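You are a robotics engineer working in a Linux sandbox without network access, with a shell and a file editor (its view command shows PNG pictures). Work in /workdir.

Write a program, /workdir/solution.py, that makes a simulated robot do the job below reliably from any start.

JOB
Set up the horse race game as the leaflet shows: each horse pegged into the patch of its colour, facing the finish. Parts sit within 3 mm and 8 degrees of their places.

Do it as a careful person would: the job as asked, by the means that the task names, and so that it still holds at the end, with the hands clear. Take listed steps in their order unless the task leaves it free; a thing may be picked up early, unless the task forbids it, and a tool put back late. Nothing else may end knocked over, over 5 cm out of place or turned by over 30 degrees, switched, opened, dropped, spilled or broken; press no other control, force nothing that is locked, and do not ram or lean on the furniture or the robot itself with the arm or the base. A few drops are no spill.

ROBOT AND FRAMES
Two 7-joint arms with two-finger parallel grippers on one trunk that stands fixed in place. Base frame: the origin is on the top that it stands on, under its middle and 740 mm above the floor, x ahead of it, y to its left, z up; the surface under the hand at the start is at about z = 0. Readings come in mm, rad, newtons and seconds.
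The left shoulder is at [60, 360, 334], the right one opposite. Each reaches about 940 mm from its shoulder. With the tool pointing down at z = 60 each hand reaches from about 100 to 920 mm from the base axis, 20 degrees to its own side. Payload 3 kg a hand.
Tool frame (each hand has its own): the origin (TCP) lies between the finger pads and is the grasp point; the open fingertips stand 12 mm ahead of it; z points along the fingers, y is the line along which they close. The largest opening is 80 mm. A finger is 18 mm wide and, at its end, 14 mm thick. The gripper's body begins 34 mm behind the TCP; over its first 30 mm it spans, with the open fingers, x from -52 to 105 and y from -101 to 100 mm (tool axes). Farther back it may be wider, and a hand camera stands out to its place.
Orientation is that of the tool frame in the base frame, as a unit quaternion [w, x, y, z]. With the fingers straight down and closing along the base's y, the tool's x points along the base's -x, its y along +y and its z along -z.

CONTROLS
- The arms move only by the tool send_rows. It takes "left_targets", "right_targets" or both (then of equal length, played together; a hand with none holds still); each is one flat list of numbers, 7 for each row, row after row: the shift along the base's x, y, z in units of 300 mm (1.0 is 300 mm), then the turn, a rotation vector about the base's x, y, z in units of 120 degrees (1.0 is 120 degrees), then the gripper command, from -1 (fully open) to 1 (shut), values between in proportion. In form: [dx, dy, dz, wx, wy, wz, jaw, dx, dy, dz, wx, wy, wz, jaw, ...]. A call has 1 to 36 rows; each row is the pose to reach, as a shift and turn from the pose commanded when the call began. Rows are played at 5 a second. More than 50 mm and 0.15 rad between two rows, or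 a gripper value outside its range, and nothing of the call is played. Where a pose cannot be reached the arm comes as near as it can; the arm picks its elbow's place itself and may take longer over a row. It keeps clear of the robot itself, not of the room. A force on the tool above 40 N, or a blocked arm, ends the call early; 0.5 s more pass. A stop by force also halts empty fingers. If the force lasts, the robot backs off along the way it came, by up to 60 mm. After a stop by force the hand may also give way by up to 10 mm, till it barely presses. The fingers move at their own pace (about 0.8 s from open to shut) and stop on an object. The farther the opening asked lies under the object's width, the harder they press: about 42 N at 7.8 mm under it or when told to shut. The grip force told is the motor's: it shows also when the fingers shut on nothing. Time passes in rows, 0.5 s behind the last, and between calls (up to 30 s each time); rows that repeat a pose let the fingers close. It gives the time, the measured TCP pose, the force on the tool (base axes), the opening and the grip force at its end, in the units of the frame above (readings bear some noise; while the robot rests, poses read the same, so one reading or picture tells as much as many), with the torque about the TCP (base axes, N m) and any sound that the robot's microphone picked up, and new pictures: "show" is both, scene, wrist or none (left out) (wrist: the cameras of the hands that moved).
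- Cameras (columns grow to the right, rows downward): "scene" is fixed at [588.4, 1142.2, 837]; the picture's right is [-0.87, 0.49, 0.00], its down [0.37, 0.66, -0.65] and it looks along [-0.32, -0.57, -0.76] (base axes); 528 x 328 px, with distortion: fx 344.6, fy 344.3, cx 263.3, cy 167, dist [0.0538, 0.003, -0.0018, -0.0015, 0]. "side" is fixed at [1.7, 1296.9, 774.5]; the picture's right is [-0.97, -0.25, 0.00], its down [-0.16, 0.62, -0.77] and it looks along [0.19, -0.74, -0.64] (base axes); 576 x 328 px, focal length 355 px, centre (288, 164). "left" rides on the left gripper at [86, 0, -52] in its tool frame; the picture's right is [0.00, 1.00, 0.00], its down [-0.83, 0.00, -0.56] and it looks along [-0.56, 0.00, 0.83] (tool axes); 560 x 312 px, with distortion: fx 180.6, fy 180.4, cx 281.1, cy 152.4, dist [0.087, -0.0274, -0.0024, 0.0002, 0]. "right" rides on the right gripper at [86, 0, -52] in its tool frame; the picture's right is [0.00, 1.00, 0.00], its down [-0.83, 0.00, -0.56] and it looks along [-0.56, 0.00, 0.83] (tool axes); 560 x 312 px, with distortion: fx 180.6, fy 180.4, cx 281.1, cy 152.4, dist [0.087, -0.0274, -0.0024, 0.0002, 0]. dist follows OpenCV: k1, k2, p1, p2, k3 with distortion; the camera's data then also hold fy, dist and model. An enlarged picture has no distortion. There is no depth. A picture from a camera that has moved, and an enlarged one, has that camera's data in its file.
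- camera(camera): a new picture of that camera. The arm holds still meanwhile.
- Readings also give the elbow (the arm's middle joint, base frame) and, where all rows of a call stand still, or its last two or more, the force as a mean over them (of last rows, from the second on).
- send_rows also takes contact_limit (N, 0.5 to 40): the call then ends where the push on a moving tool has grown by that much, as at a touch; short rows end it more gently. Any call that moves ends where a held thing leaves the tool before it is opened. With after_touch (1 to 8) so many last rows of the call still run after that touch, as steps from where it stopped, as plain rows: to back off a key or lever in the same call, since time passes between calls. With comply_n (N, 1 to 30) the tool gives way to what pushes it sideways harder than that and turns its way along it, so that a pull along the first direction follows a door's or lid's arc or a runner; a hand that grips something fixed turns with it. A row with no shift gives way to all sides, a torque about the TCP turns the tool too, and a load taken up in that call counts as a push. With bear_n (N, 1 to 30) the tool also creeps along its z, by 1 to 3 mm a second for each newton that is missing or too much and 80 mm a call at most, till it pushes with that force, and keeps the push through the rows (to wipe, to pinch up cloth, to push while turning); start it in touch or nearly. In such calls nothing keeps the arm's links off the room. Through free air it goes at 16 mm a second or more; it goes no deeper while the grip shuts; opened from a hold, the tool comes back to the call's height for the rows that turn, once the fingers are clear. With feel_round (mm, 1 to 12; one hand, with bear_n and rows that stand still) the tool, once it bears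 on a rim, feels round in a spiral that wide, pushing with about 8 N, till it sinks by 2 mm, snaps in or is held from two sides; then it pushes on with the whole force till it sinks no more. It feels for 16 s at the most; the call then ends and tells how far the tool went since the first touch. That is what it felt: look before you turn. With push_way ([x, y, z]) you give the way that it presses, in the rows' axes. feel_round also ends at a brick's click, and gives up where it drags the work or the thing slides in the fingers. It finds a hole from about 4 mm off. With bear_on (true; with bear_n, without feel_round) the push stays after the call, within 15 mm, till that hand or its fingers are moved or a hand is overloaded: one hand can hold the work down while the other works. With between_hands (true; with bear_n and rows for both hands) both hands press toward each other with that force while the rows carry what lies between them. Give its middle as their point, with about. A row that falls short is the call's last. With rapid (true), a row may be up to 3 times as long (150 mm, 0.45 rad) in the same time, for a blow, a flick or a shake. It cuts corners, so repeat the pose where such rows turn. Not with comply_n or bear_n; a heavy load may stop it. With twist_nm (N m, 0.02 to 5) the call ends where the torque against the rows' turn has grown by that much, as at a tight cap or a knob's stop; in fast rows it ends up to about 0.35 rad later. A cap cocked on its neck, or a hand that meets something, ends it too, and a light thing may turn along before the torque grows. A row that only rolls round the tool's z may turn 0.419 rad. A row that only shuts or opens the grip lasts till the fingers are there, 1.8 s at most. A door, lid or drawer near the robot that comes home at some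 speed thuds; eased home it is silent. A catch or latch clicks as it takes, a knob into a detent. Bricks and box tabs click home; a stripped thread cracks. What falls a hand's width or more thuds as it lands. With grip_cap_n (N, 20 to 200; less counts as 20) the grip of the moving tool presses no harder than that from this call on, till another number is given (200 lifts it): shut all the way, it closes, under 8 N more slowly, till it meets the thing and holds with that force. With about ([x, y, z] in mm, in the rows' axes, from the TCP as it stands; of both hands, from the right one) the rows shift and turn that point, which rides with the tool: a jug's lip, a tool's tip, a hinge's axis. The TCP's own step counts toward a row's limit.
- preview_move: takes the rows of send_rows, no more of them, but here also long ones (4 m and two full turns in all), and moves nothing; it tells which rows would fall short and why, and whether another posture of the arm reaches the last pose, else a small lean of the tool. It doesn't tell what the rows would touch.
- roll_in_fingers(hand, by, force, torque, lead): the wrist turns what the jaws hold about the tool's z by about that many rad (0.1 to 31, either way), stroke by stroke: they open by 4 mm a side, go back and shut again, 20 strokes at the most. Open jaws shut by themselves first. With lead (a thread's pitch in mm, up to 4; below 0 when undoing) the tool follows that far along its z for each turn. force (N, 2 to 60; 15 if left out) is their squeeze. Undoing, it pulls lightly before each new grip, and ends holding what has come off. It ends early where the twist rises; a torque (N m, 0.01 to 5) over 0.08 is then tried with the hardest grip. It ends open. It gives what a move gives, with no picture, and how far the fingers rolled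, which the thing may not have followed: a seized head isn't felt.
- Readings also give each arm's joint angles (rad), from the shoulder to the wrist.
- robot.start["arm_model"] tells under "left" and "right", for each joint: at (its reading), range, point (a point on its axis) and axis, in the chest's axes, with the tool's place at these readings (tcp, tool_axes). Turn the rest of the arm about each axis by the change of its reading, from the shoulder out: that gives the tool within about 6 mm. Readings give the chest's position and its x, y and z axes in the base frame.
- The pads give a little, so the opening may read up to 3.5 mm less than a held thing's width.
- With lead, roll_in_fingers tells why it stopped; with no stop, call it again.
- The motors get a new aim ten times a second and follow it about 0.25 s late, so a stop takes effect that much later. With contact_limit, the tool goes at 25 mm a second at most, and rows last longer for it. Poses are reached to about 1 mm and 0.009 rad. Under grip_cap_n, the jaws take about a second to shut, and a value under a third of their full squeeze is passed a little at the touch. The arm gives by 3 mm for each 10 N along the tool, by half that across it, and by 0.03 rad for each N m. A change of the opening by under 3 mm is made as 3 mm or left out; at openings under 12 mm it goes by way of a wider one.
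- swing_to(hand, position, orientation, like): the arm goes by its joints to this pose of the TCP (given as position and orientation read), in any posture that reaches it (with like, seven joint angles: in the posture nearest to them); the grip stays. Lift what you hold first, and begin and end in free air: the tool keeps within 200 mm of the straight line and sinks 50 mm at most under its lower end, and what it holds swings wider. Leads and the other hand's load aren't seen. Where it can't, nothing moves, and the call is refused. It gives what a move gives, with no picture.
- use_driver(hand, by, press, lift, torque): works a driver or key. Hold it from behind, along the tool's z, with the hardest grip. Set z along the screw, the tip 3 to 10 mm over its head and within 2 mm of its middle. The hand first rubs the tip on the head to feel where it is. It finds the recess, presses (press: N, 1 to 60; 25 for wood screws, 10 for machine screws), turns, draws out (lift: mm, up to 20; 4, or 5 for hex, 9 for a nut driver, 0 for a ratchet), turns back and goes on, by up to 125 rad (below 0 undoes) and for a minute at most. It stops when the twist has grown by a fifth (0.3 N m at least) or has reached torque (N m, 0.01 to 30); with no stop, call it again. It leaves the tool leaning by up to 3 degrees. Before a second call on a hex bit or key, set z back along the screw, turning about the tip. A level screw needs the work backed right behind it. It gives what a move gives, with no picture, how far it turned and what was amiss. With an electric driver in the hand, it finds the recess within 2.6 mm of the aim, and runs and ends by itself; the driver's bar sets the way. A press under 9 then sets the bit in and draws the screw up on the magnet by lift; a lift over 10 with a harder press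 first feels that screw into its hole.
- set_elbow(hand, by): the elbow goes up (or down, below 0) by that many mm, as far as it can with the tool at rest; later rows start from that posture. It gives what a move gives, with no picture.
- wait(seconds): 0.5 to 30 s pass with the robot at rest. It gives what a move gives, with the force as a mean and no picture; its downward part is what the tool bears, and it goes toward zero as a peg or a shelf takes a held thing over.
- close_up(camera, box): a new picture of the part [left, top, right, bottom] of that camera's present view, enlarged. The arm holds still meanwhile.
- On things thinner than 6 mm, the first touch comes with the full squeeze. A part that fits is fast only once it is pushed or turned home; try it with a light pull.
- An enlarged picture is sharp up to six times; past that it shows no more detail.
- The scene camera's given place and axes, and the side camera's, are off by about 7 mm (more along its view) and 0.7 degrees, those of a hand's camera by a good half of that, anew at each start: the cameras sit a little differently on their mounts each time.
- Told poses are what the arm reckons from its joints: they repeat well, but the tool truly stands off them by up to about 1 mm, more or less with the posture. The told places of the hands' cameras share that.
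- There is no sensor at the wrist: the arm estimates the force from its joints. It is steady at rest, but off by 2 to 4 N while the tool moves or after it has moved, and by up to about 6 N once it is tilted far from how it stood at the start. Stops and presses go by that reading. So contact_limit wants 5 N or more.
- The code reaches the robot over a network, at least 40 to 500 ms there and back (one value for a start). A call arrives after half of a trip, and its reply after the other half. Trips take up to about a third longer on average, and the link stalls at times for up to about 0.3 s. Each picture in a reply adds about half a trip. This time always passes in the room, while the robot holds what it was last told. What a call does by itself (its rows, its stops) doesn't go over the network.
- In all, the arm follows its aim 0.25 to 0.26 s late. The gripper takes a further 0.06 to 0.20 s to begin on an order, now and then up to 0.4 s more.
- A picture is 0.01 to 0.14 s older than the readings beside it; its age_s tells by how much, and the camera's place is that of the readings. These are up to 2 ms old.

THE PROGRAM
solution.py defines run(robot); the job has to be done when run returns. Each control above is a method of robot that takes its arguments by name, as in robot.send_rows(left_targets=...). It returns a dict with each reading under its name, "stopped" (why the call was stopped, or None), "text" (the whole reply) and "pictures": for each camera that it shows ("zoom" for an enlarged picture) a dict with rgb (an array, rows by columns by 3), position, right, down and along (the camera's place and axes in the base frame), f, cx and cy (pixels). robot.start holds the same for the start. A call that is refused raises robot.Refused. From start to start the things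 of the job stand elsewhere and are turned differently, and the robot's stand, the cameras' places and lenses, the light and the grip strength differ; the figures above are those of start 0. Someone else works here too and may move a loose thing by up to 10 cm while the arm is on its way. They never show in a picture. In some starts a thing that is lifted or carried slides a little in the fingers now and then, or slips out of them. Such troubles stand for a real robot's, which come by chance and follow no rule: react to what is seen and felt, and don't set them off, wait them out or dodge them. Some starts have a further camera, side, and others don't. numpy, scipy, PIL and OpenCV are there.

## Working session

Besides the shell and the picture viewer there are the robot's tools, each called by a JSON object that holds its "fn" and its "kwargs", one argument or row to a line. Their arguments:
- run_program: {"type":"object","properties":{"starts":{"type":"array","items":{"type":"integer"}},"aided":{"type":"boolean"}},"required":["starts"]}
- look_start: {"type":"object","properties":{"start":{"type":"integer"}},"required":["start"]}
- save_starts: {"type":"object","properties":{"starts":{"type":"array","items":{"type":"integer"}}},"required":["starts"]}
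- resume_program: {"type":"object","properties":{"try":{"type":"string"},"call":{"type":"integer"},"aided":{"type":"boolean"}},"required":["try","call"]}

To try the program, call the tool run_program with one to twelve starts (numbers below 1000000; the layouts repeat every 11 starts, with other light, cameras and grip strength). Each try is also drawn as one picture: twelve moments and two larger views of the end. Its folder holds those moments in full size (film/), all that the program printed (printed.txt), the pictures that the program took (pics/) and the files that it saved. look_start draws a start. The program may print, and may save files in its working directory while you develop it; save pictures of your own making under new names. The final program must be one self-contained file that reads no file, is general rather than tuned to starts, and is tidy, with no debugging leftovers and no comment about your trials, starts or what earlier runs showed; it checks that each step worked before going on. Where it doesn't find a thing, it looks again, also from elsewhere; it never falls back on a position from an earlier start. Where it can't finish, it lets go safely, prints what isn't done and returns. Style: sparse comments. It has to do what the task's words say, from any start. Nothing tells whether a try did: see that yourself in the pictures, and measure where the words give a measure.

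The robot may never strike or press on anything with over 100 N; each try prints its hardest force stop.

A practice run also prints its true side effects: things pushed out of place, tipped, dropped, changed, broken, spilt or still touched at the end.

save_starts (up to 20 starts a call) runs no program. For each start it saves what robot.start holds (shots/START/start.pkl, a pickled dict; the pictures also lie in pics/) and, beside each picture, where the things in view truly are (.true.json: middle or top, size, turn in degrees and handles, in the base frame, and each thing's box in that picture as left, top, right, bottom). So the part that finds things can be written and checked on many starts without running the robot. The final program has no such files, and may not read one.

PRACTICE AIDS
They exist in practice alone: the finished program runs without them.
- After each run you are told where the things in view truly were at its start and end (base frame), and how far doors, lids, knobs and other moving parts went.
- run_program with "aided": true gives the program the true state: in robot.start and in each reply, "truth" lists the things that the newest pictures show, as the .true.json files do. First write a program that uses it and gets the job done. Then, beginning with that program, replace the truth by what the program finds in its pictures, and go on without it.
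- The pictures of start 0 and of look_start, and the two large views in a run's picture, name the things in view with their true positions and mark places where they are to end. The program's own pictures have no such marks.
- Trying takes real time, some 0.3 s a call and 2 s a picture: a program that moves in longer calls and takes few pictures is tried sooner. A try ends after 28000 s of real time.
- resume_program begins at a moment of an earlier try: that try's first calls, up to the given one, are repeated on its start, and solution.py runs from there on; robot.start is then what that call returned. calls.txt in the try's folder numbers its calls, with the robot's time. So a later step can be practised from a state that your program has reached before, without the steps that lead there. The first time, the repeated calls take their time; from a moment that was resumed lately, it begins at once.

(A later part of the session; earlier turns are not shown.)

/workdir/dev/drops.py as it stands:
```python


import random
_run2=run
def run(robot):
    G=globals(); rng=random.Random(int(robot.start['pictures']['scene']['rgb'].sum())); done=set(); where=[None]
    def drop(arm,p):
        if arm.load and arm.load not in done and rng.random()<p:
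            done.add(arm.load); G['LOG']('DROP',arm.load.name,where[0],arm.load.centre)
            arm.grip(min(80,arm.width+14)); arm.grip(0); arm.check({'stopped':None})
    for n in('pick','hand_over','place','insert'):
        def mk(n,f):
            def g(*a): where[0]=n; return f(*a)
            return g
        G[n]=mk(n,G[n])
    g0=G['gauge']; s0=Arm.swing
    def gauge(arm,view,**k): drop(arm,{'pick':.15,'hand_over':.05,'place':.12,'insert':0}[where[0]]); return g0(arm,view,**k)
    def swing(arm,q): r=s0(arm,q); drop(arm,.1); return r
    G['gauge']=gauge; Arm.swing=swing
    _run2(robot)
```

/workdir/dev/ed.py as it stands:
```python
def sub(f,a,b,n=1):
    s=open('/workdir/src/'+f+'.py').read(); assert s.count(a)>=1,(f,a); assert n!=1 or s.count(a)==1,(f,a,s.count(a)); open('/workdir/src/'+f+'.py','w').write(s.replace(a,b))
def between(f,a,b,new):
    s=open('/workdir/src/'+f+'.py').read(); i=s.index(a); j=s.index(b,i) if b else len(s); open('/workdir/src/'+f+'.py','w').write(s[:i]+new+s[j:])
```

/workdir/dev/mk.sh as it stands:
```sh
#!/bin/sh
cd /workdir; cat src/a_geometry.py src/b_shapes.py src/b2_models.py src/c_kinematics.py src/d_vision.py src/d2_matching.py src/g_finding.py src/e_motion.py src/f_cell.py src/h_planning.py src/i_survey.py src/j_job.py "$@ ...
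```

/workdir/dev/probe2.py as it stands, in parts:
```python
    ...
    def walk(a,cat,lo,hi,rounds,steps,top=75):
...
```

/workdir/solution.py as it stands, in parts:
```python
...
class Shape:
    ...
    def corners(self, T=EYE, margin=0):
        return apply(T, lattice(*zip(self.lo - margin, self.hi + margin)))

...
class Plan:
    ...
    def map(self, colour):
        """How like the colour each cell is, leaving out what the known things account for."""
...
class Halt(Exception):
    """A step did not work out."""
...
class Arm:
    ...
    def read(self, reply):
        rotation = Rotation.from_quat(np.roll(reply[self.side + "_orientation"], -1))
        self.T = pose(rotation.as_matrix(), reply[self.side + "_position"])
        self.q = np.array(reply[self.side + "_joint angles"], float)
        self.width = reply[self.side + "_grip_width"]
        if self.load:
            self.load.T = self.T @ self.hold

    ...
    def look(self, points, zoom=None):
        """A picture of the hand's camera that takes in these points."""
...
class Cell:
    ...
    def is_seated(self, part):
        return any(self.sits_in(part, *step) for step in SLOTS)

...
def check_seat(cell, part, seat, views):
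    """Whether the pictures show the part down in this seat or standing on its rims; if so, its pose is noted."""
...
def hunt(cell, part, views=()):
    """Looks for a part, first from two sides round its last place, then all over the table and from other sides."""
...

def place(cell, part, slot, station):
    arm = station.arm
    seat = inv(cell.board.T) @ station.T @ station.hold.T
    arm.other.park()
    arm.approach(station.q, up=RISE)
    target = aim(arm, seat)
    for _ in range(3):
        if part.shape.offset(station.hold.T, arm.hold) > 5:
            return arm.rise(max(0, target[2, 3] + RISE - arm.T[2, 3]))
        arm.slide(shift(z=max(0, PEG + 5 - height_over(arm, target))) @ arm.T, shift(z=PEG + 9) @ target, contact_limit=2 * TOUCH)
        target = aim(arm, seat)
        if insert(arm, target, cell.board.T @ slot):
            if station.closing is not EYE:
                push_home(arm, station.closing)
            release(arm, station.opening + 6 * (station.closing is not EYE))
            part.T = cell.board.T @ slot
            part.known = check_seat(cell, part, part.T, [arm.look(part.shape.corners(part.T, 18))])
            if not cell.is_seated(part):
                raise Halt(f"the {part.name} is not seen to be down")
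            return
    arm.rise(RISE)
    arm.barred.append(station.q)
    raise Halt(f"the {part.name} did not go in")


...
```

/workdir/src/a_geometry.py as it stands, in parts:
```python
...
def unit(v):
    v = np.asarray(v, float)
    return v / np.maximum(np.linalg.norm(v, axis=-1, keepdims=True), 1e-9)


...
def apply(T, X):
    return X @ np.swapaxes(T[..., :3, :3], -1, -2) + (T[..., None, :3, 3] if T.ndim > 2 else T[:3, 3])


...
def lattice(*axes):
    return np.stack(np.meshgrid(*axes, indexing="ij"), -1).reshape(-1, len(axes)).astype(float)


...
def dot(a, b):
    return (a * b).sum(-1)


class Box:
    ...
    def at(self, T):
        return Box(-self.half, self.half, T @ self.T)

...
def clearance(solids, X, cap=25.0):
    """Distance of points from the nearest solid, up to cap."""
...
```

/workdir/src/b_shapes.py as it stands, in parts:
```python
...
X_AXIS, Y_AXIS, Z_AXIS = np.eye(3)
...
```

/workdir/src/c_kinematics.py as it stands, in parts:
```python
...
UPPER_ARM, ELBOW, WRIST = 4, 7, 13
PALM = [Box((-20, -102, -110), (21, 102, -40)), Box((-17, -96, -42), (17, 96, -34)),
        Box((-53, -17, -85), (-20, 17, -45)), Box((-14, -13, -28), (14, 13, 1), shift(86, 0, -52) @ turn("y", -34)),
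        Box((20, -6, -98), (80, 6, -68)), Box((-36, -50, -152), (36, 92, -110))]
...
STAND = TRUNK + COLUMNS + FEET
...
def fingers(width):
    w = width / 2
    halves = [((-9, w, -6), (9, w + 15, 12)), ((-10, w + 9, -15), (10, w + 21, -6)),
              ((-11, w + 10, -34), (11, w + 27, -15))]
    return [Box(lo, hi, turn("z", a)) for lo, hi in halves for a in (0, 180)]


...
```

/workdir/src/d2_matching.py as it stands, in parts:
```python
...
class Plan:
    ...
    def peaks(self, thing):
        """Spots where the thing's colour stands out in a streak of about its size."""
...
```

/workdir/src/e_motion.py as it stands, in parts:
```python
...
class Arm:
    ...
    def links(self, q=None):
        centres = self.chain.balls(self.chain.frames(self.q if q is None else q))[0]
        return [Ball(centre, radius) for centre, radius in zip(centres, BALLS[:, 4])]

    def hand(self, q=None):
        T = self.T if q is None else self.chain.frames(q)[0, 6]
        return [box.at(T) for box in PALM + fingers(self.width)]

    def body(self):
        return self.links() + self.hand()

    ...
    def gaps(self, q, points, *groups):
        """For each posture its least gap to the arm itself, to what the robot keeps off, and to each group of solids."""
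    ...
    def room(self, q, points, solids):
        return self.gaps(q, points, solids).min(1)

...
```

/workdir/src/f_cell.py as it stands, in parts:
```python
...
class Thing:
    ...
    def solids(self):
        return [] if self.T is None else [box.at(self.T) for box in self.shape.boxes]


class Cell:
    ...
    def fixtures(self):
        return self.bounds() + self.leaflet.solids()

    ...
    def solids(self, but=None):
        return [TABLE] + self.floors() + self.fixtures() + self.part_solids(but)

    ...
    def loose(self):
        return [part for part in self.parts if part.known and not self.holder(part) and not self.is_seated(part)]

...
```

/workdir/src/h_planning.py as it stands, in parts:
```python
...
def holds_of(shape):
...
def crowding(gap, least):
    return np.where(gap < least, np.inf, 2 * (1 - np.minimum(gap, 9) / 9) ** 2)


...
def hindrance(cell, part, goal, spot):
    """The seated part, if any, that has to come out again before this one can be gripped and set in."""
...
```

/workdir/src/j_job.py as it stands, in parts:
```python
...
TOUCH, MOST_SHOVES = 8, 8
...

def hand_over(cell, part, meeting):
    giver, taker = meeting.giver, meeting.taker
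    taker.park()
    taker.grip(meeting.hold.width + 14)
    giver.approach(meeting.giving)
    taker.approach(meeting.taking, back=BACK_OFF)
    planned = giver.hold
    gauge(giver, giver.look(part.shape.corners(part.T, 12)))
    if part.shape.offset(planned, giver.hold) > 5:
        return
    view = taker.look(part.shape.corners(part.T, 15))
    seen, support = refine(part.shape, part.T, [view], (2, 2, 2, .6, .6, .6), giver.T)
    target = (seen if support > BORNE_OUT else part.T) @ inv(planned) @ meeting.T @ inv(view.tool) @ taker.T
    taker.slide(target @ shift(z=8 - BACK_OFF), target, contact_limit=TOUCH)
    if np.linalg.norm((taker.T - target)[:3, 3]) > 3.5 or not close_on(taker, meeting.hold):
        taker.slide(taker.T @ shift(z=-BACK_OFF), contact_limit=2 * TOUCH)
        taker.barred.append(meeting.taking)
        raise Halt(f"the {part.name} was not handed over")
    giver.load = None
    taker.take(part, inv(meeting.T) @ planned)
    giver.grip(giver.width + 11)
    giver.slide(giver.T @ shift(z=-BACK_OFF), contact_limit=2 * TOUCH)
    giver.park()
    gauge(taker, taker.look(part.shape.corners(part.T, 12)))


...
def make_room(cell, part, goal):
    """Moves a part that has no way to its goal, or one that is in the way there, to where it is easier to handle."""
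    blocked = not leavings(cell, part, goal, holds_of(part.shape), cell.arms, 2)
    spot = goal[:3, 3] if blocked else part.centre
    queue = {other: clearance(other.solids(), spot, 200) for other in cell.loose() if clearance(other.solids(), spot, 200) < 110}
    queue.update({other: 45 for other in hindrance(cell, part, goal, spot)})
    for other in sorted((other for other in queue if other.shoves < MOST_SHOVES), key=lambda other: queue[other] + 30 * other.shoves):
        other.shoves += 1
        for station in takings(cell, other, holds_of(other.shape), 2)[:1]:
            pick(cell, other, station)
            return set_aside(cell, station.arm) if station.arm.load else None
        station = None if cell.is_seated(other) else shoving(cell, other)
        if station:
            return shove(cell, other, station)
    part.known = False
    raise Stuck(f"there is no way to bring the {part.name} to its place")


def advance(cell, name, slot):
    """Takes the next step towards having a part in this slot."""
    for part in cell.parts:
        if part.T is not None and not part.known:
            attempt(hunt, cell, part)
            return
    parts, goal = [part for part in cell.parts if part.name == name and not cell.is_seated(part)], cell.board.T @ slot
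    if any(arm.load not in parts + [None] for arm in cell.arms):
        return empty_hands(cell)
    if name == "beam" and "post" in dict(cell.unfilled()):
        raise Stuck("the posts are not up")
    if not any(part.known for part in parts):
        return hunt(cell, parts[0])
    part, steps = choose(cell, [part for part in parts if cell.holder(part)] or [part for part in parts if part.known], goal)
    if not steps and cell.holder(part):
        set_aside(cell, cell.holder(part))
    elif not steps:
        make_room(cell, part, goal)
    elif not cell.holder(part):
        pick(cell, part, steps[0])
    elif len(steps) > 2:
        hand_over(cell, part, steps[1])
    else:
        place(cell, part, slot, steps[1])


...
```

```bash
cd /workdir; python - <<'E'
exec(open('dev/ed.py').read())
sub('j_job', """            part.T = cell.board.T @ slot
            part.known = check_seat(cell, part, part.T, [arm.look(part.shape.corners(part.T, 18))])
            if not cell.is_seated(part):
                raise Halt(f"the {part.name} is not seen to be down")
            return
""", """            return confirm_seat(arm, part, cell.board.T @ slot)
""")
sub('j_job', """def place(cell, part, slot, station):
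""", '''def confirm_seat(arm, part, seat):
    """Checks that a part just let go is down, from right above and, if that leaves a doubt, from other sides."""
    cell, view = arm.cell, arm.look(part.shape.corners(seat, 18))
    part.T = seat
    part.known = check_seat(cell, part, seat, [view])
    if not cell.is_seated(part):
        hunt(cell, part)
    if not cell.is_seated(part):
        raise Halt(f"the {part.name} is not down")


def place(cell, part, slot, station):
''')
E
sh dev/mk.sh; python - <<'E'
import ast,re,collections
src=open('/workdir/solution.py').read(); t=ast.parse(src)
words=collections.Counter(re.findall(r'[A-Za-z_]\w*',src))
for n in ast.walk(t):
    if isinstance(n,(ast.FunctionDef,ast.ClassDef)) and words[n.name]<2: print('unused',n.name)
    if isinstance(n,ast.Name) and isinstance(n.ctx,ast.Store) and words[n.id]<2: print('unused name',n.id,n.lineno)
    if isinstance(n,ast.Attribute) and isinstance(n.ctx,ast.Store) and words[n.attr]<2: print('unused attr',n.attr,n.lineno)
    if isinstance(n,ast.FunctionDef):
        used={x.id for x in ast.walk(n) if isinstance(x,ast.Name) and isinstance(x.ctx,ast.Load)}
        for a in n.args.args:
            if a.arg not in used and a.arg!='self': print('unused arg',n.name,a.arg)
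        for x in ast.walk(n):
            if isinstance(x,ast.Name) and isinstance(x.ctx,ast.Store) and x.id not in used and x.id!='_': print('unused local',n.name,x.id)
    if isinstance(n,(ast.Import,ast.ImportFrom)):
        for a in n.names:
            if words[(a.asname or a.name).split('.')[0]]<2: print('unused import',a.name)
L=src.split('\n'); print(len(L),max(map(len,L)),sum(len(l)>140 for l in L),sum(len(l)>130 for l in L))
E
cat src/a_geometry.py src/b2_models.py
```

```text
unused arg hand_over cell
unused run
unused arg paint normals
unused arg paint normals
2324 152 6 23
"""Sets up the horse race game: horses, fences, cup, posts and beam, in the leaflet's order."""
import functools
import heapq
import itertools
from collections import namedtuple

import cv2
import numpy as np
from scipy.optimize import least_squares
from scipy.spatial.transform import Rotation

# ---------------------------------------------------------------- geometry (mm, 4x4 poses)

EYE = np.eye(4)


def unit(v):
    v = np.asarray(v, float)
    return v / np.maximum(np.linalg.norm(v, axis=-1, keepdims=True), 1e-9)


def pose(R=np.eye(3), p=(0, 0, 0)):
    T = np.eye(4)
    T[:3, :3], T[:3, 3] = R, p
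    return T


def shift(x=0.0, y=0.0, z=0.0):
    return pose(p=(x, y, z))


def turn(axis, degrees):
    return pose(Rotation.from_euler(axis, degrees, degrees=True).as_matrix())


def twist(v):
    return pose(Rotation.from_rotvec(v[3:]).as_matrix(), v[:3])


def untwist(T):
    return np.r_[T[:3, 3], Rotation.from_matrix(T[:3, :3]).as_rotvec()]


def inv(T):
    return np.linalg.inv(T)


def apply(T, X):
    return X @ np.swapaxes(T[..., :3, :3], -1, -2) + (T[..., None, :3, 3] if T.ndim > 2 else T[:3, 3])


def frame(y, z, p):
    return pose(np.column_stack([np.cross(y, z), y, z]), p)


def heading(v):
    return np.degrees(np.arctan2(v[1], v[0]))


def levelled(T, z):
    return shift(*T[:2, 3], z) @ turn("z", heading(T[:3, 0]))


def angle(a, b):
    return np.degrees(np.arccos(np.clip(unit(a) @ unit(b), -1, 1)))


def lattice(*axes):
    return np.stack(np.meshgrid(*axes, indexing="ij"), -1).reshape(-1, len(axes)).astype(float)


def span(lo, hi, step):
    return np.linspace(lo, hi, max(2, int(np.ceil((hi - lo) / step)) + 1))


def dot(a, b):
    return (a * b).sum(-1)


class Box:
    def __init__(self, lo, hi, T=EYE):
        lo, hi = np.array(lo, float), np.array(hi, float)
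        self.T, self.half = T @ shift(*(lo + hi) / 2), (hi - lo) / 2
        self.centre, self.extent = self.T[:3, 3], np.abs(self.T[:3, :3]) @ self.half

    def at(self, T):
        return Box(-self.half, self.half, T @ self.T)

    def grown(self, margin):
        return Box(-self.half - margin, self.half + margin, self.T)

    def local(self, X):
        return (X - self.centre) @ self.T[:3, :3]

    def distance(self, X):
        d = np.abs(self.local(X)) - self.half
        return np.linalg.norm(np.maximum(d, 0), axis=-1) + np.minimum(d.max(-1), 0)

    def hides(self, X, eye):
        start = self.local(eye)
        ray = self.local(X) - start + 1e-9
        a, b = (-self.half - start) / ray, (self.half - start) / ray
        enter, leave = np.minimum(a, b).max(-1), np.maximum(a, b).min(-1)
        return (enter < leave) & (enter < 0.995) & (enter > 0)

    def skin(self, step):
        X = lattice(*(span(-h, h, step) for h in self.half))
        return apply(self.T, X[(np.abs(X) > self.half - 1e-6).any(1)])


class Ball:
    def __init__(self, centre, radius):
        self.centre, self.extent = np.array(centre, float), radius

    def grown(self, margin):
        return Ball(self.centre, self.extent + margin)

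    def distance(self, X):
        return np.linalg.norm(X - self.centre, axis=-1) - self.extent

    def hides(self, X, eye):
        ray = X - eye
        nearest = np.clip(ray @ (self.centre - eye) / dot(ray, ray), 0, 1)
        return self.distance(eye + ray * nearest[..., None]) < 0


def clearance(solids, X, cap=25.0):
    """Distance of points from the nearest solid, up to cap."""
    flat = X.reshape(-1, 3)
    gap = np.full(len(flat), float(cap))
    lo, hi = flat.min(0, initial=np.inf) - cap, flat.max(0, initial=-np.inf) + cap
    for solid in solids:
        if (solid.centre - solid.extent < hi).all() and (solid.centre + solid.extent > lo).all():
            near = (np.abs(flat - solid.centre) < solid.extent + cap).all(1)
            gap[near] = np.minimum(gap[near], solid.distance(flat[near]))
    return gap.reshape(X.shape[:-1])


def hidden(solids, X, eye):
    out = np.zeros(X.shape[:-1], bool)
    for solid in solids:
        ray = solid.centre - eye
        radius = np.linalg.norm(solid.extent)
        near = Ball(solid.centre, radius).hides(X, eye) if ray @ ray > radius ** 2 else ~out
        if near.any():
            out[near] |= solid.hides(X[near], eye)
    return out


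PATCHES = {"yellow": (-132, 18), "blue": (-68, 54), "red": (-132, 90),
           "black": (-68, -90), "orange": (-132, -54), "purple": (-68, -18)}
BOARD_HEIGHT, BLOCK_HEIGHT, PEG, POST_HEIGHT = 22, 20, 10, 76
HORSE_OUTLINE = [
    (-28.7, 29.8), (-31, 27.9), (-24.9, 24.7), (-18, 25.9), (-17.6, 22.8), (-19.7, 18.9), (-24.3, 17.3),
    (-30.4, 11.9), (-28.6, 9.9), (-23.3, 14), (-18.1, 14.8), (-14.4, 16.5), (-14.8, 14), (-18.4, 11.8), (-21.4, 6),
    (-18.4, 6), (-16.2, 9.7), (-10.6, 12.3), (-7.4, 17.8), (-2, 16.6), (4.9, 16.7), (9.2, 13.4), (12.1, 11),
    (7.3, 7.7), (8.2, 6), (10.4, 6), (16.2, 10.4), (13.2, 15.9), (18.8, 15.4), (28.6, 9.2), (29.8, 11.6),
    (19.7, 19), (14.4, 20.4), (15, 24.1), (18.1, 29.1), (21.1, 29.1), (25.6, 25.3), (29.3, 24.7), (31, 27.2),
    (27.6, 32.2), (24.2, 35.9), (23.4, 40), (21.2, 37.2), (16.2, 37.9), (17.3, 35.9), (11.6, 35.9), (13.1, 34.1),
    (7.5, 32.4), (4.4, 29.1), (-3.2, 27.7), (-10.4, 29.7), (-15.6, 29.1), (-19.2, 31), (-24.3, 31.6), (-29.7, 35.8)]


def peg(x=0.0):
    return lathe([(0, -PEG), (1.5, -PEG), (3, 1.5 - PEG), (3, 0), (0, 0)], "wood", x)


def horse_shape():
    label = [(-6, 17), (6, 17), (6, 27), (-6, 27)]
    marks = [stroke((a[0], 5 * s, a[1]), (b[0], 5 * s, b[1]), s * Y_AXIS, 0, 1.6)
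             for s in (1, -1) for a, b in zip(label, label[1:] + label[:1])]

    def paint(X, normals, colours):
        colours[(np.abs(normals[:, 1]) > .5) & (np.abs(X[:, 0]) < 6.5) & (np.abs(X[:, 2] - 22) < 5.5)] = ""

    boxes = [Box((-31, -5, 9), (31, 5, 36)), Box((12, -5, 36), (26, 5, 40)), Box((-25, -6.5, 0), (25, 6.5, 9)),
             Box((-19, -3, -PEG), (19, 3, 0))]
    pieces = [prism(HORSE_OUTLINE, 5, "own"), slab(-25, 25, 0, 6, 6.5, "wood", .8), peg(-16), peg(16)]
    return Shape(pieces, [(0, 0, 360), (93, 0, 360), (-93, 0, 360), (180, 4.5, 360)], marks, paint, boxes)


def fence_shape():
    posts = [slab(x - 5, x + 5, 0, 30, 5, "own", .8, 2) for x in (-48, 0, 48)]
    rails = [slab(-56, 56, z, z + 7, 4, "own", .8, 2) for z in (8.5, 21.5)]
    boxes = [Box((-56, -5, 8), (56, 5, 30))] + [Box((x - 5, -5, z), (x + 5, 5, 8)) for x, z in ((-48, -PEG), (0, 0), (48, -PEG))]
    return Shape(posts + rails + [peg(-48), peg(48)], [(0, 0, 180), (90, 0, 360), (180, 0, 180)], boxes=boxes, turns=2)


def cup_shape():
    profile = [(0, 0), (11, 0), (11, 4.5), (4, 7), (4, 15), (11, 22), (13, 40), (11.5, 40), (9.7, 23), (0, 19)]
    boxes = [Box((-12, -12, 18), (12, 12, 40)), Box((-10, -10, 0), (10, 10, 6)), Box((-3, -3, -PEG), (3, 3, 18))]
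    return Shape([lathe(profile, "own"), peg()], [(0, 0, 0), (87, 0, 360), (180, 0, 0)], boxes=boxes, turns=ROUND)


def post_shape():
    bands, top = np.linspace(14.6, 70.6, 6), POST_HEIGHT
    shaft = lathe([(0, 0), (9, 0), (9, 4), (7, 6), (7, top), (0, top)], "white")
    tip = lathe([(0, top), (3, top), (3, top + 8.5), (1.5, top + PEG), (0, top + PEG)], "wood")

    def paint(X, normals, colours):
        colours[np.searchsorted(bands, X[:, 2]) % 2 == 1] = "own"

    boxes = [Box((-7, -7, 0), (7, 7, top)), Box((-3, -3, -PEG), (3, 3, top + PEG))]
    marks = [ring(z * Z_AXIS, 7, 24, upright=True) for z in bands]
    return Shape([shaft, tip, peg()], [(0, 0, 0), (91.6, 0, 360)], marks, paint, boxes, turns=ROUND)


def beam_shape():
    def paint(X, normals, colours):
        colours[(np.abs(normals[:, 1]) > .5) & (np.abs(X[:, 0]) < 64)] = ""

    return Shape([slab(-134, 134, 0, 26, 8, "own", 1.2, 2)], [(0, 0, 180), (90, 0, 180)], paint=paint, convex=True, turns=2)


def block_shape(length, width):
    return Shape([slab(-length / 2, length / 2, -BLOCK_HEIGHT, 0, width / 2, "own", 1.5, 4)], [(0, 0, 180)], convex=True, turns=2)


def leaflet_shape():
    """The lowest strip of the sheet with its two pictures; the boxes take in the whole stand."""
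    lean = turn("y", -62)
    outline = apply(lean, np.array([(0, 0, -3), (100, 0, -3), (100, 0, 0), (0, 0, 0.)]))[:, ::2]
    pictures = [[(16, -56), (84, -56), (84, -146), (16, -146)], [(15, 130), (56, 152), (73, 84), (43, 50)]]
    marks = [stroke(*apply(lean, np.c_[[a, b], [0, 0]]), lean[:3, 2])
             for corners in pictures for a, b in zip(corners, corners[1:] + corners[:1])]

    def paint(X, normals, colours):
        sheet = X @ lean[:3, :2]
        for corners in pictures:
            colours[[cv2.pointPolygonTest(np.float32(corners), tuple(point), False) > 0 for point in sheet]] = "own"

    boxes = [Box((0, -210, -24), (300, 210, 0), lean), Box((0, -210, 0), (193, 210, 4)), Box((70, -210, 0), (193, 210, 125))]
    return Shape([prism(outline, 210, "", 0, 4)], [(0, 0, 40)], marks, paint, boxes, convex=True)


def board_shape():
    holes = ([(x, y) for x in range(-148, 77, 32) for y in range(-90, 91, 36)]
             + [(x, y) for x in (-152, -56, -24, 72, 116) for y in (-122, 122)] + [(158, 18)])
    marks = [ring(np.array([x, y, 0]), 3.6, 10) for x, y in holes]
    for y, s in itertools.product(range(-108, 109, 36), (1, -1)):
        marks.append(stroke((-175, y + .8 * s, 0), (102, y + .8 * s, 0), Z_AXIS, s, 6))
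    for (x, y), s in itertools.product(PATCHES.values(), (1, -1)):
        marks.append(stroke((x - 24, y + 14 * s, 0), (x + 24, y + 14 * s, 0), Z_AXIS, 0, 4))
        marks.append(stroke((x + 28 * s, y - 10, 0), (x + 28 * s, y + 10, 0), Z_AXIS))
    marks += [stroke((x, -108, 0), (x, 108, 0), Z_AXIS, 0, 4) for x in (104, 116, 128)]
    marks += [stroke((104, y, 0), (128, y, 0), Z_AXIS, 0, 6) for y in range(-108, 109, 12)]

    def paint(X, normals, colours):
        top = normals[:, 2] > .5
        colours[top] = "green"
        track = top & (X[:, 0] < 128) & (np.abs(X[:, 1]) < 108)
        chequer = np.where(((X[track, 0] - 104) // 12 + X[track, 1] // 12) % 2, "black", "white")
        colours[track] = np.where(X[track, 0] > 104, chequer, "own")
        for colour, centre in PATCHES.items():
            colours[top & (np.abs(X[:, :2] - centre) < (26, 12)).all(1)] = colour

    return Shape([slab(-180, 180, -BOARD_HEIGHT, 0, 136, "", 1.5, 4)], [(0, 0, 360)], marks, paint, convex=True)


BOARD, LEAFLET, BLOCKS = board_shape(), leaflet_shape(), (block_shape(175, 210), block_shape(130, 240))
HORSE, FENCE, CUP, POST, BEAM = horse_shape(), fence_shape(), cup_shape(), post_shape(), beam_shape()
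PEG_REACH = {HORSE: 16, FENCE: 48, CUP: 0, POST: 0, BEAM: 122}

# The leaflet's steps: each part with its pose on the board, whose x points to the finish.
SLOTS = ([(f"{colour} horse", shift(*patch)) for colour, patch in PATCHES.items()]
         + [("fence", shift(x, y)) for y in (122, -122) for x in (-104, 24)] + [("cup", shift(158, 18))]
         + [("post", shift(116, y)) for y in (122, -122)] + [("beam", shift(116, 0, POST_HEIGHT - 1) @ turn("z", 90))])
```

```bash
cd /workdir; grep -n '.\{134,\}' src/*.py | cut -c1-200
```

```text
src/e_motion.py:281:                gap = np.min([self.room(there, hand[:0], things), self.room(there, hand, robot), self.room(above, hand, things + robot)], 0)
src/e_motion.py:300:        view.blockers = [box.at(view.tool) for box in PALM[:3] + fingers(self.width)] + self.links()[:WRIST] + self.other.body() + STAND
src/g_finding.py:111:        if len(tried) < spots and strength > .25 * peaks[0][0] and all(np.linalg.norm(spot - other) > max(16, .16 * shape.size) for other in tried):
src/g_finding.py:117:        if score > .45 * rough[0][0] and min(gaps, default=99) > 8 and sum(np.linalg.norm(apply(T - other, shape.centre)) < 30 for other in starts) < 4:
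src/h_planning.py:26:SKEWS = [[(0, 0)], list(lattice((0, -4, 4, -8, 8), (0,))), [*lattice((0, -8, 8, -16, 16), (0, -15, 15, -30, 30)), *lattice((-25, 25, -35, 35), (0,))]]
src/h_planning.py:57:    return (crowding(clearance([TABLE] + cell.floors(), X, 9).min(1), 1.2) / 2 + crowding(clearance(cell.fixtures(), X, 9).min(1), 1.5)
src/h_planning.py:62:    turns = Rotation.from_rotvec(np.radians(yaw) * Z_AXIS) * Rotation.from_rotvec(np.radians(roll) * unit(np.cross(tools[:, :3, 1], Z_AXIS)))
src/h_planning.py:77:        cost = abs(roll) / (3 if placing else 5) + abs(yaw) / 8 + 3 * (1 + tools[:, 2, 2]) + placing * 10 * (tools[:, 2, 2] + .68).clip(0)
src/h_planning.py:81:            rows, opening = np.flatnonzero(wanted & (widths == width)), min(80, width + spare + .6 * abs(yaw) + .3 * abs(roll) * (not placing))
src/h_planning.py:158:    places = lattice((300, 390, 480), np.linspace(0, .8 * board, 2 + int(abs(board) / 150)), (190, 260, 340), (-35, 0, 35), (0, 35, 70))
src/h_planning.py:167:        if all(arm.room(q, points, solids + STAND + arm.other.links(opposite)[:WRIST + 2])[0] > 22 for arm, q, points, opposite in sides):
src/h_planning.py:182:            firsts, lasts = ([(s, *sharing_costs(shape, s.hold, holds)) for s in [s for s in side if s.arm is arm][:10]] for side in (starts, ends))
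src/h_planning.py:225:    holds, gaps = holds_of(part.shape), {other: clearance(other.solids(), spot, 200) for other in cell.parts if cell.is_seated(other)}
src/i_survey.py:23:            shown = (np.abs(d[:, 0]) < .98 * d[:, 2]) & (d[:, 1] > -.66 * d[:, 2]) & (d[:, 1] < .12 * d[:, 2]) & (dot(ray, ray) < 580 ** 2)
src/i_survey.py:107:        cost += 2 * (distances > 300) + 1.5 * (elevations < 45) + sum(3 * np.cos(np.radians(bearings - old)).clip(0) ** 2 for old in taken)
src/j_job.py:283:    for other in sorted((other for other in queue if other.shoves < MOST_SHOVES), key=lambda other: queue[other] + 30 * other.shoves):
```

```bash
cd /workdir; sed -n 104,119p src/g_finding.py; python - <<'E'
exec(open('dev/ed.py').read())
sub('e_motion', "                gap = np.min([self.room(there, hand[:0], things), self.room(there, hand, robot), self.room(above, hand, things + robot)], 0)\n",
"                gap = np.min([self.room(there, hand[:0], things), self.room(there, hand, robot),\n                              self.room(above, hand, things + robot)], 0)\n")
sub('e_motion', "        view.blockers = [box.at(view.tool) for box in PALM[:3] + fingers(self.width)] + self.links()[:WRIST] + self.other.body() + STAND\n",
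"        hand = [box.at(view.tool) for box in PALM[:3] + fingers(self.width)]\n        view.blockers = hand + self.links()[:WRIST] + self.other.body() + STAND\n")
sub('g_finding', "        if len(tried) < spots and strength > .25 * peaks[0][0] and all(np.linalg.norm(spot - other) > max(16, .16 * shape.size) for other in tried):\n",
"        is_new = all(np.linalg.norm(spot - other) > max(16, .16 * shape.size) for other in tried)\n        if len(tried) < spots and strength > .25 * peaks[0][0] and is_new:\n")
sub('g_finding', "        if score > .45 * rough[0][0] and min(gaps, default=99) > 8 and sum(np.linalg.norm(apply(T - other, shape.centre)) < 30 for other in starts) < 4:\n",
"        nearby = sum(np.linalg.norm(apply(T - other, shape.centre)) < 30 for other in starts)\n        if score > .45 * rough[0][0] and min(gaps, default=99) > 8 and nearby < 4:\n")
sub('h_planning', "SKEWS = [[(0, 0)], list(lattice((0, -4, 4, -8, 8), (0,))), [*lattice(", "SKEWS = [[(0, 0)], list(lattice((0, -4, 4, -8, 8), (0,))),\n         [*lattice(")
sub('h_planning', "1.2) / 2 + crowding(clearance(cell.fixtures()", "1.2) / 2\n            + crowding(clearance(cell.fixtures()")
sub('h_planning', "    turns = Rotation.from_rotvec(np.radians(yaw) * Z_AXIS) * Rotation.from_rotvec(np.radians(roll) * unit(np.cross(tools[:, :3, 1], Z_AXIS)))\n",
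"    axes = unit(np.cross(tools[:, :3, 1], Z_AXIS))\n    turns = Rotation.from_rotvec(np.radians(yaw) * Z_AXIS) * Rotation.from_rotvec(np.radians(roll) * axes)\n")
sub('h_planning', " + placing * 10 * (tools[:, 2, 2] + .68).clip(0)\n        cost += 8 * (np.abs(square[:, 2, 1]) - .2).clip(0)", "\n        cost += placing * 10 * (tools[:, 2, 2] + .68).clip(0) + 8 * (np.abs(square[:, 2, 1]) - .2).clip(0)")
sub('h_planning', "            rows, opening = np.flatnonzero(wanted & (widths == width)), min(80,", "            rows = np.flatnonzero(wanted & (widths == width))\n            opening = min(80,")
sub('h_planning', "    places = lattice((300, 390, 480), np.linspace(0, .8 * board, 2 + int(abs(board) / 150)), (190", "    sideways = np.linspace(0, .8 * board, 2 + int(abs(board) / 150))\n    places = lattice((300, 390, 480), sideways, (190")
sub('h_planning', "[0] > 22 for arm, q, points, opposite in sides):", "[0] > 22\n               for arm, q, points, opposite in sides):")
sub('h_planning', "if s.arm is arm][:10]] for side in (starts, ends))", "if s.arm is arm][:10]]\n                             for side in (starts, ends))")
sub('h_planning', "    holds, gaps = holds_of(part.shape), {other:", "    holds = holds_of(part.shape)\n    gaps = {other:")
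sub('i_survey', "(d[:, 1] < .12 * d[:, 2]) & (dot(ray, ray) < 580 ** 2)\n", "(d[:, 1] < .12 * d[:, 2])\n            shown &= dot(ray, ray) < 580 ** 2\n")
sub('i_survey', "1.5 * (elevations < 45) + sum(3 *", "1.5 * (elevations < 45)\n        cost += sum(3 *")
between('j_job', "    queue = {other: clearance", "        other.shoves += 1\n", """    gaps = {other: clearance(other.solids(), spot, 200) for other in cell.loose()}
    gaps.update({other: 45 for other in hindrance(cell, part, goal, spot)})
    near = [other for other in gaps if gaps[other] < 110 and other.shoves < MOST_SHOVES]
    for other in sorted(near, key=lambda other: gaps[other] + 30 * other.shoves):
""")
sub('j_job', "def hand_over(cell, part, meeting):", "def hand_over(part, meeting):")
sub('j_job', "hand_over(cell, part, steps[1])", "hand_over(part, steps[1])")
E
sh dev/mk.sh dev/wrap.py; python -c "import solution"; grep -n "hand_over" dev/wrap.py dev/drops.py | cut -c1-200; grep -n "def make_room" -A20 src/j_job.py
```

```text
def search(thing, plans, floors=(), blockers=(), spots=5):
    """Where the thing may be, the likeliest place first."""
    shape, tried, rough = thing.shape, [], []
    for plan in plans:
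        plan.maps.pop(thing.colour, None)
    peaks = sorted(((*peak, plan.view.eye) for plan in plans for peak in plan.peaks(thing)), key=lambda peak: -peak[0])
    for strength, spot, eye in peaks:
        if len(tried) < spots and strength > .25 * peaks[0][0] and all(np.linalg.norm(spot - other) > max(16, .16 * shape.size) for other in tried):
            tried.append(spot)
            rough += match(thing, plans, eye, spot, floors)[:10]
    rough, corners, starts = ranked(rough), shape.corners(), []
    for score, T in rough:
        gaps = [np.abs(apply(T, corners) - apply(other, corners)).max() for other in starts]
        if score > .45 * rough[0][0] and min(gaps, default=99) > 8 and sum(np.linalg.norm(apply(T - other, shape.centre)) < 30 for other in starts) < 4:
            starts.append(T)
    return ranked(judge(thing, T, plans, blockers) for T in starts[:4 + spots])
dev/wrap.py:87:        if depth and depth[-1] in('inspect','aim','hand_over','review'):
dev/wrap.py:103:    for n in('pick','hand_over','place'): hook(n,(lambda n:lambda *a:log(' ',n))(n))
dev/drops.py:11:    for n in('pick','hand_over','place','insert'):
dev/drops.py:17:    def gauge(arm,view,**k): drop(arm,{'pick':.15,'hand_over':.05,'place':.12,'insert':0}[where[0]]); return g0(arm,view,**k)
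277:def make_room(cell, part, goal):
278-    """Moves a part that has no way to its goal, or one that is in the way there, to where it is easier to handle."""
279-    blocked = not leavings(cell, part, goal, holds_of(part.shape), cell.arms, 2)
280-    spot = goal[:3, 3] if blocked else part.centre
281-    gaps = {other: clearance(other.solids(), spot, 200) for other in cell.loose()}
282-    gaps.update({other: 45 for other in hindrance(cell, part, goal, spot)})
283-    near = [other for other in gaps if gaps[other] < 110 and other.shoves < MOST_SHOVES]
284-    for other in sorted(near, key=lambda other: gaps[other] + 30 * other.shoves):
285-        other.shoves += 1
286-        for station in takings(cell, other, holds_of(other.shape), 2)[:1]:
287-            pick(cell, other, station)
288-            return set_aside(cell, station.arm) if station.arm.load else None
289-        station = None if cell.is_seated(other) else shoving(cell, other)
290-        if station:
291-            return shove(cell, other, station)
292-    part.known = False
293-    raise Stuck(f"there is no way to bring the {part.name} to its place")
294-
295-
296-def advance(cell, name, slot):
297-    """Takes the next step towards having a part in this slot."""
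```

{"fn": "run_program", "kwargs": {
  "starts": [990]
}}

```text
start 990: the program ran to its end; ended at 831 s after 456 calls; force stops 0; side effects: none; picture: runs/041_start990/film.png
truly, at the start (base frame, mm): race track board middle [319.0, 469.0, 11.0], turned -92.0 degrees; red horse middle [503.0, 848.0, 25.0], turned -177.0 degrees; blue horse middle [321.0, 925.0, 25.0], turned -27.0 degrees; yellow horse middle [109.0, 737.0, 25.0], turned 20.0 degrees; purple horse middle [132.0, 869.0, 25.0], turned -136.0 degrees; orange horse middle [459.0, 687.0, 25.0], turned -16.0 degrees; black horse middle [58.0, 604.0, 25.0], turned -25.0 degrees; white fence middle [112.0, 222.0, 5.0], turned 52.0 degrees; white fence middle [79.0, 110.0, 20.0], turned 110.0 degrees; white fence middle [359.0, 202.0, 30.0], turned -90.0 degrees; white fence middle [122.0, 535.0, 20.0], turned 86.0 degrees; striped post middle [459.0, 251.0, 58.0], turned -90.0 degrees; striped post middle [459.0, 203.0, 58.0], turned -90.0 degrees; little gold cup middle [459.0, 155.0, 35.0], turned -90.0 degrees; finish beam middle [349.0, 102.0, 13.0], turned -95.0 degrees; vanilla ring donut middle [399.0, 14.0, 18.0], turned -82.0 degrees
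truly, at the end (base frame, mm): race track board middle [318.0, 470.0, 11.0], turned -91.0 degrees; red horse middle [412.0, 600.0, 37.0], turned -91.0 degrees; blue horse middle [374.0, 536.0, 37.0], turned -91.0 degrees; yellow horse middle [339.0, 601.0, 37.0], turned -92.0 degrees; purple horse middle [302.0, 538.0, 37.0], turned -91.0 degrees; orange horse middle [268.0, 603.0, 37.0], turned -92.0 degrees; black horse middle [230.0, 540.0, 37.0], turned -91.0 degrees; white fence middle [196.0, 449.0, 32.0], turned -91.0 degrees; white fence middle [198.0, 577.0, 32.0], turned 89.0 degrees; white fence middle [439.0, 442.0, 32.0], turned 89.0 degrees; white fence middle [443.0, 571.0, 32.0], turned -91.0 degrees; striped post middle [194.0, 357.0, 60.0], turned 14.0 degrees; striped post middle [437.0, 350.0, 60.0], turned 164.0 degrees; little gold cup middle [332.0, 312.0, 37.0], turned 14.0 degrees; finish beam middle [316.0, 354.0, 110.0], turned -91.0 degrees
The game is set up.
```

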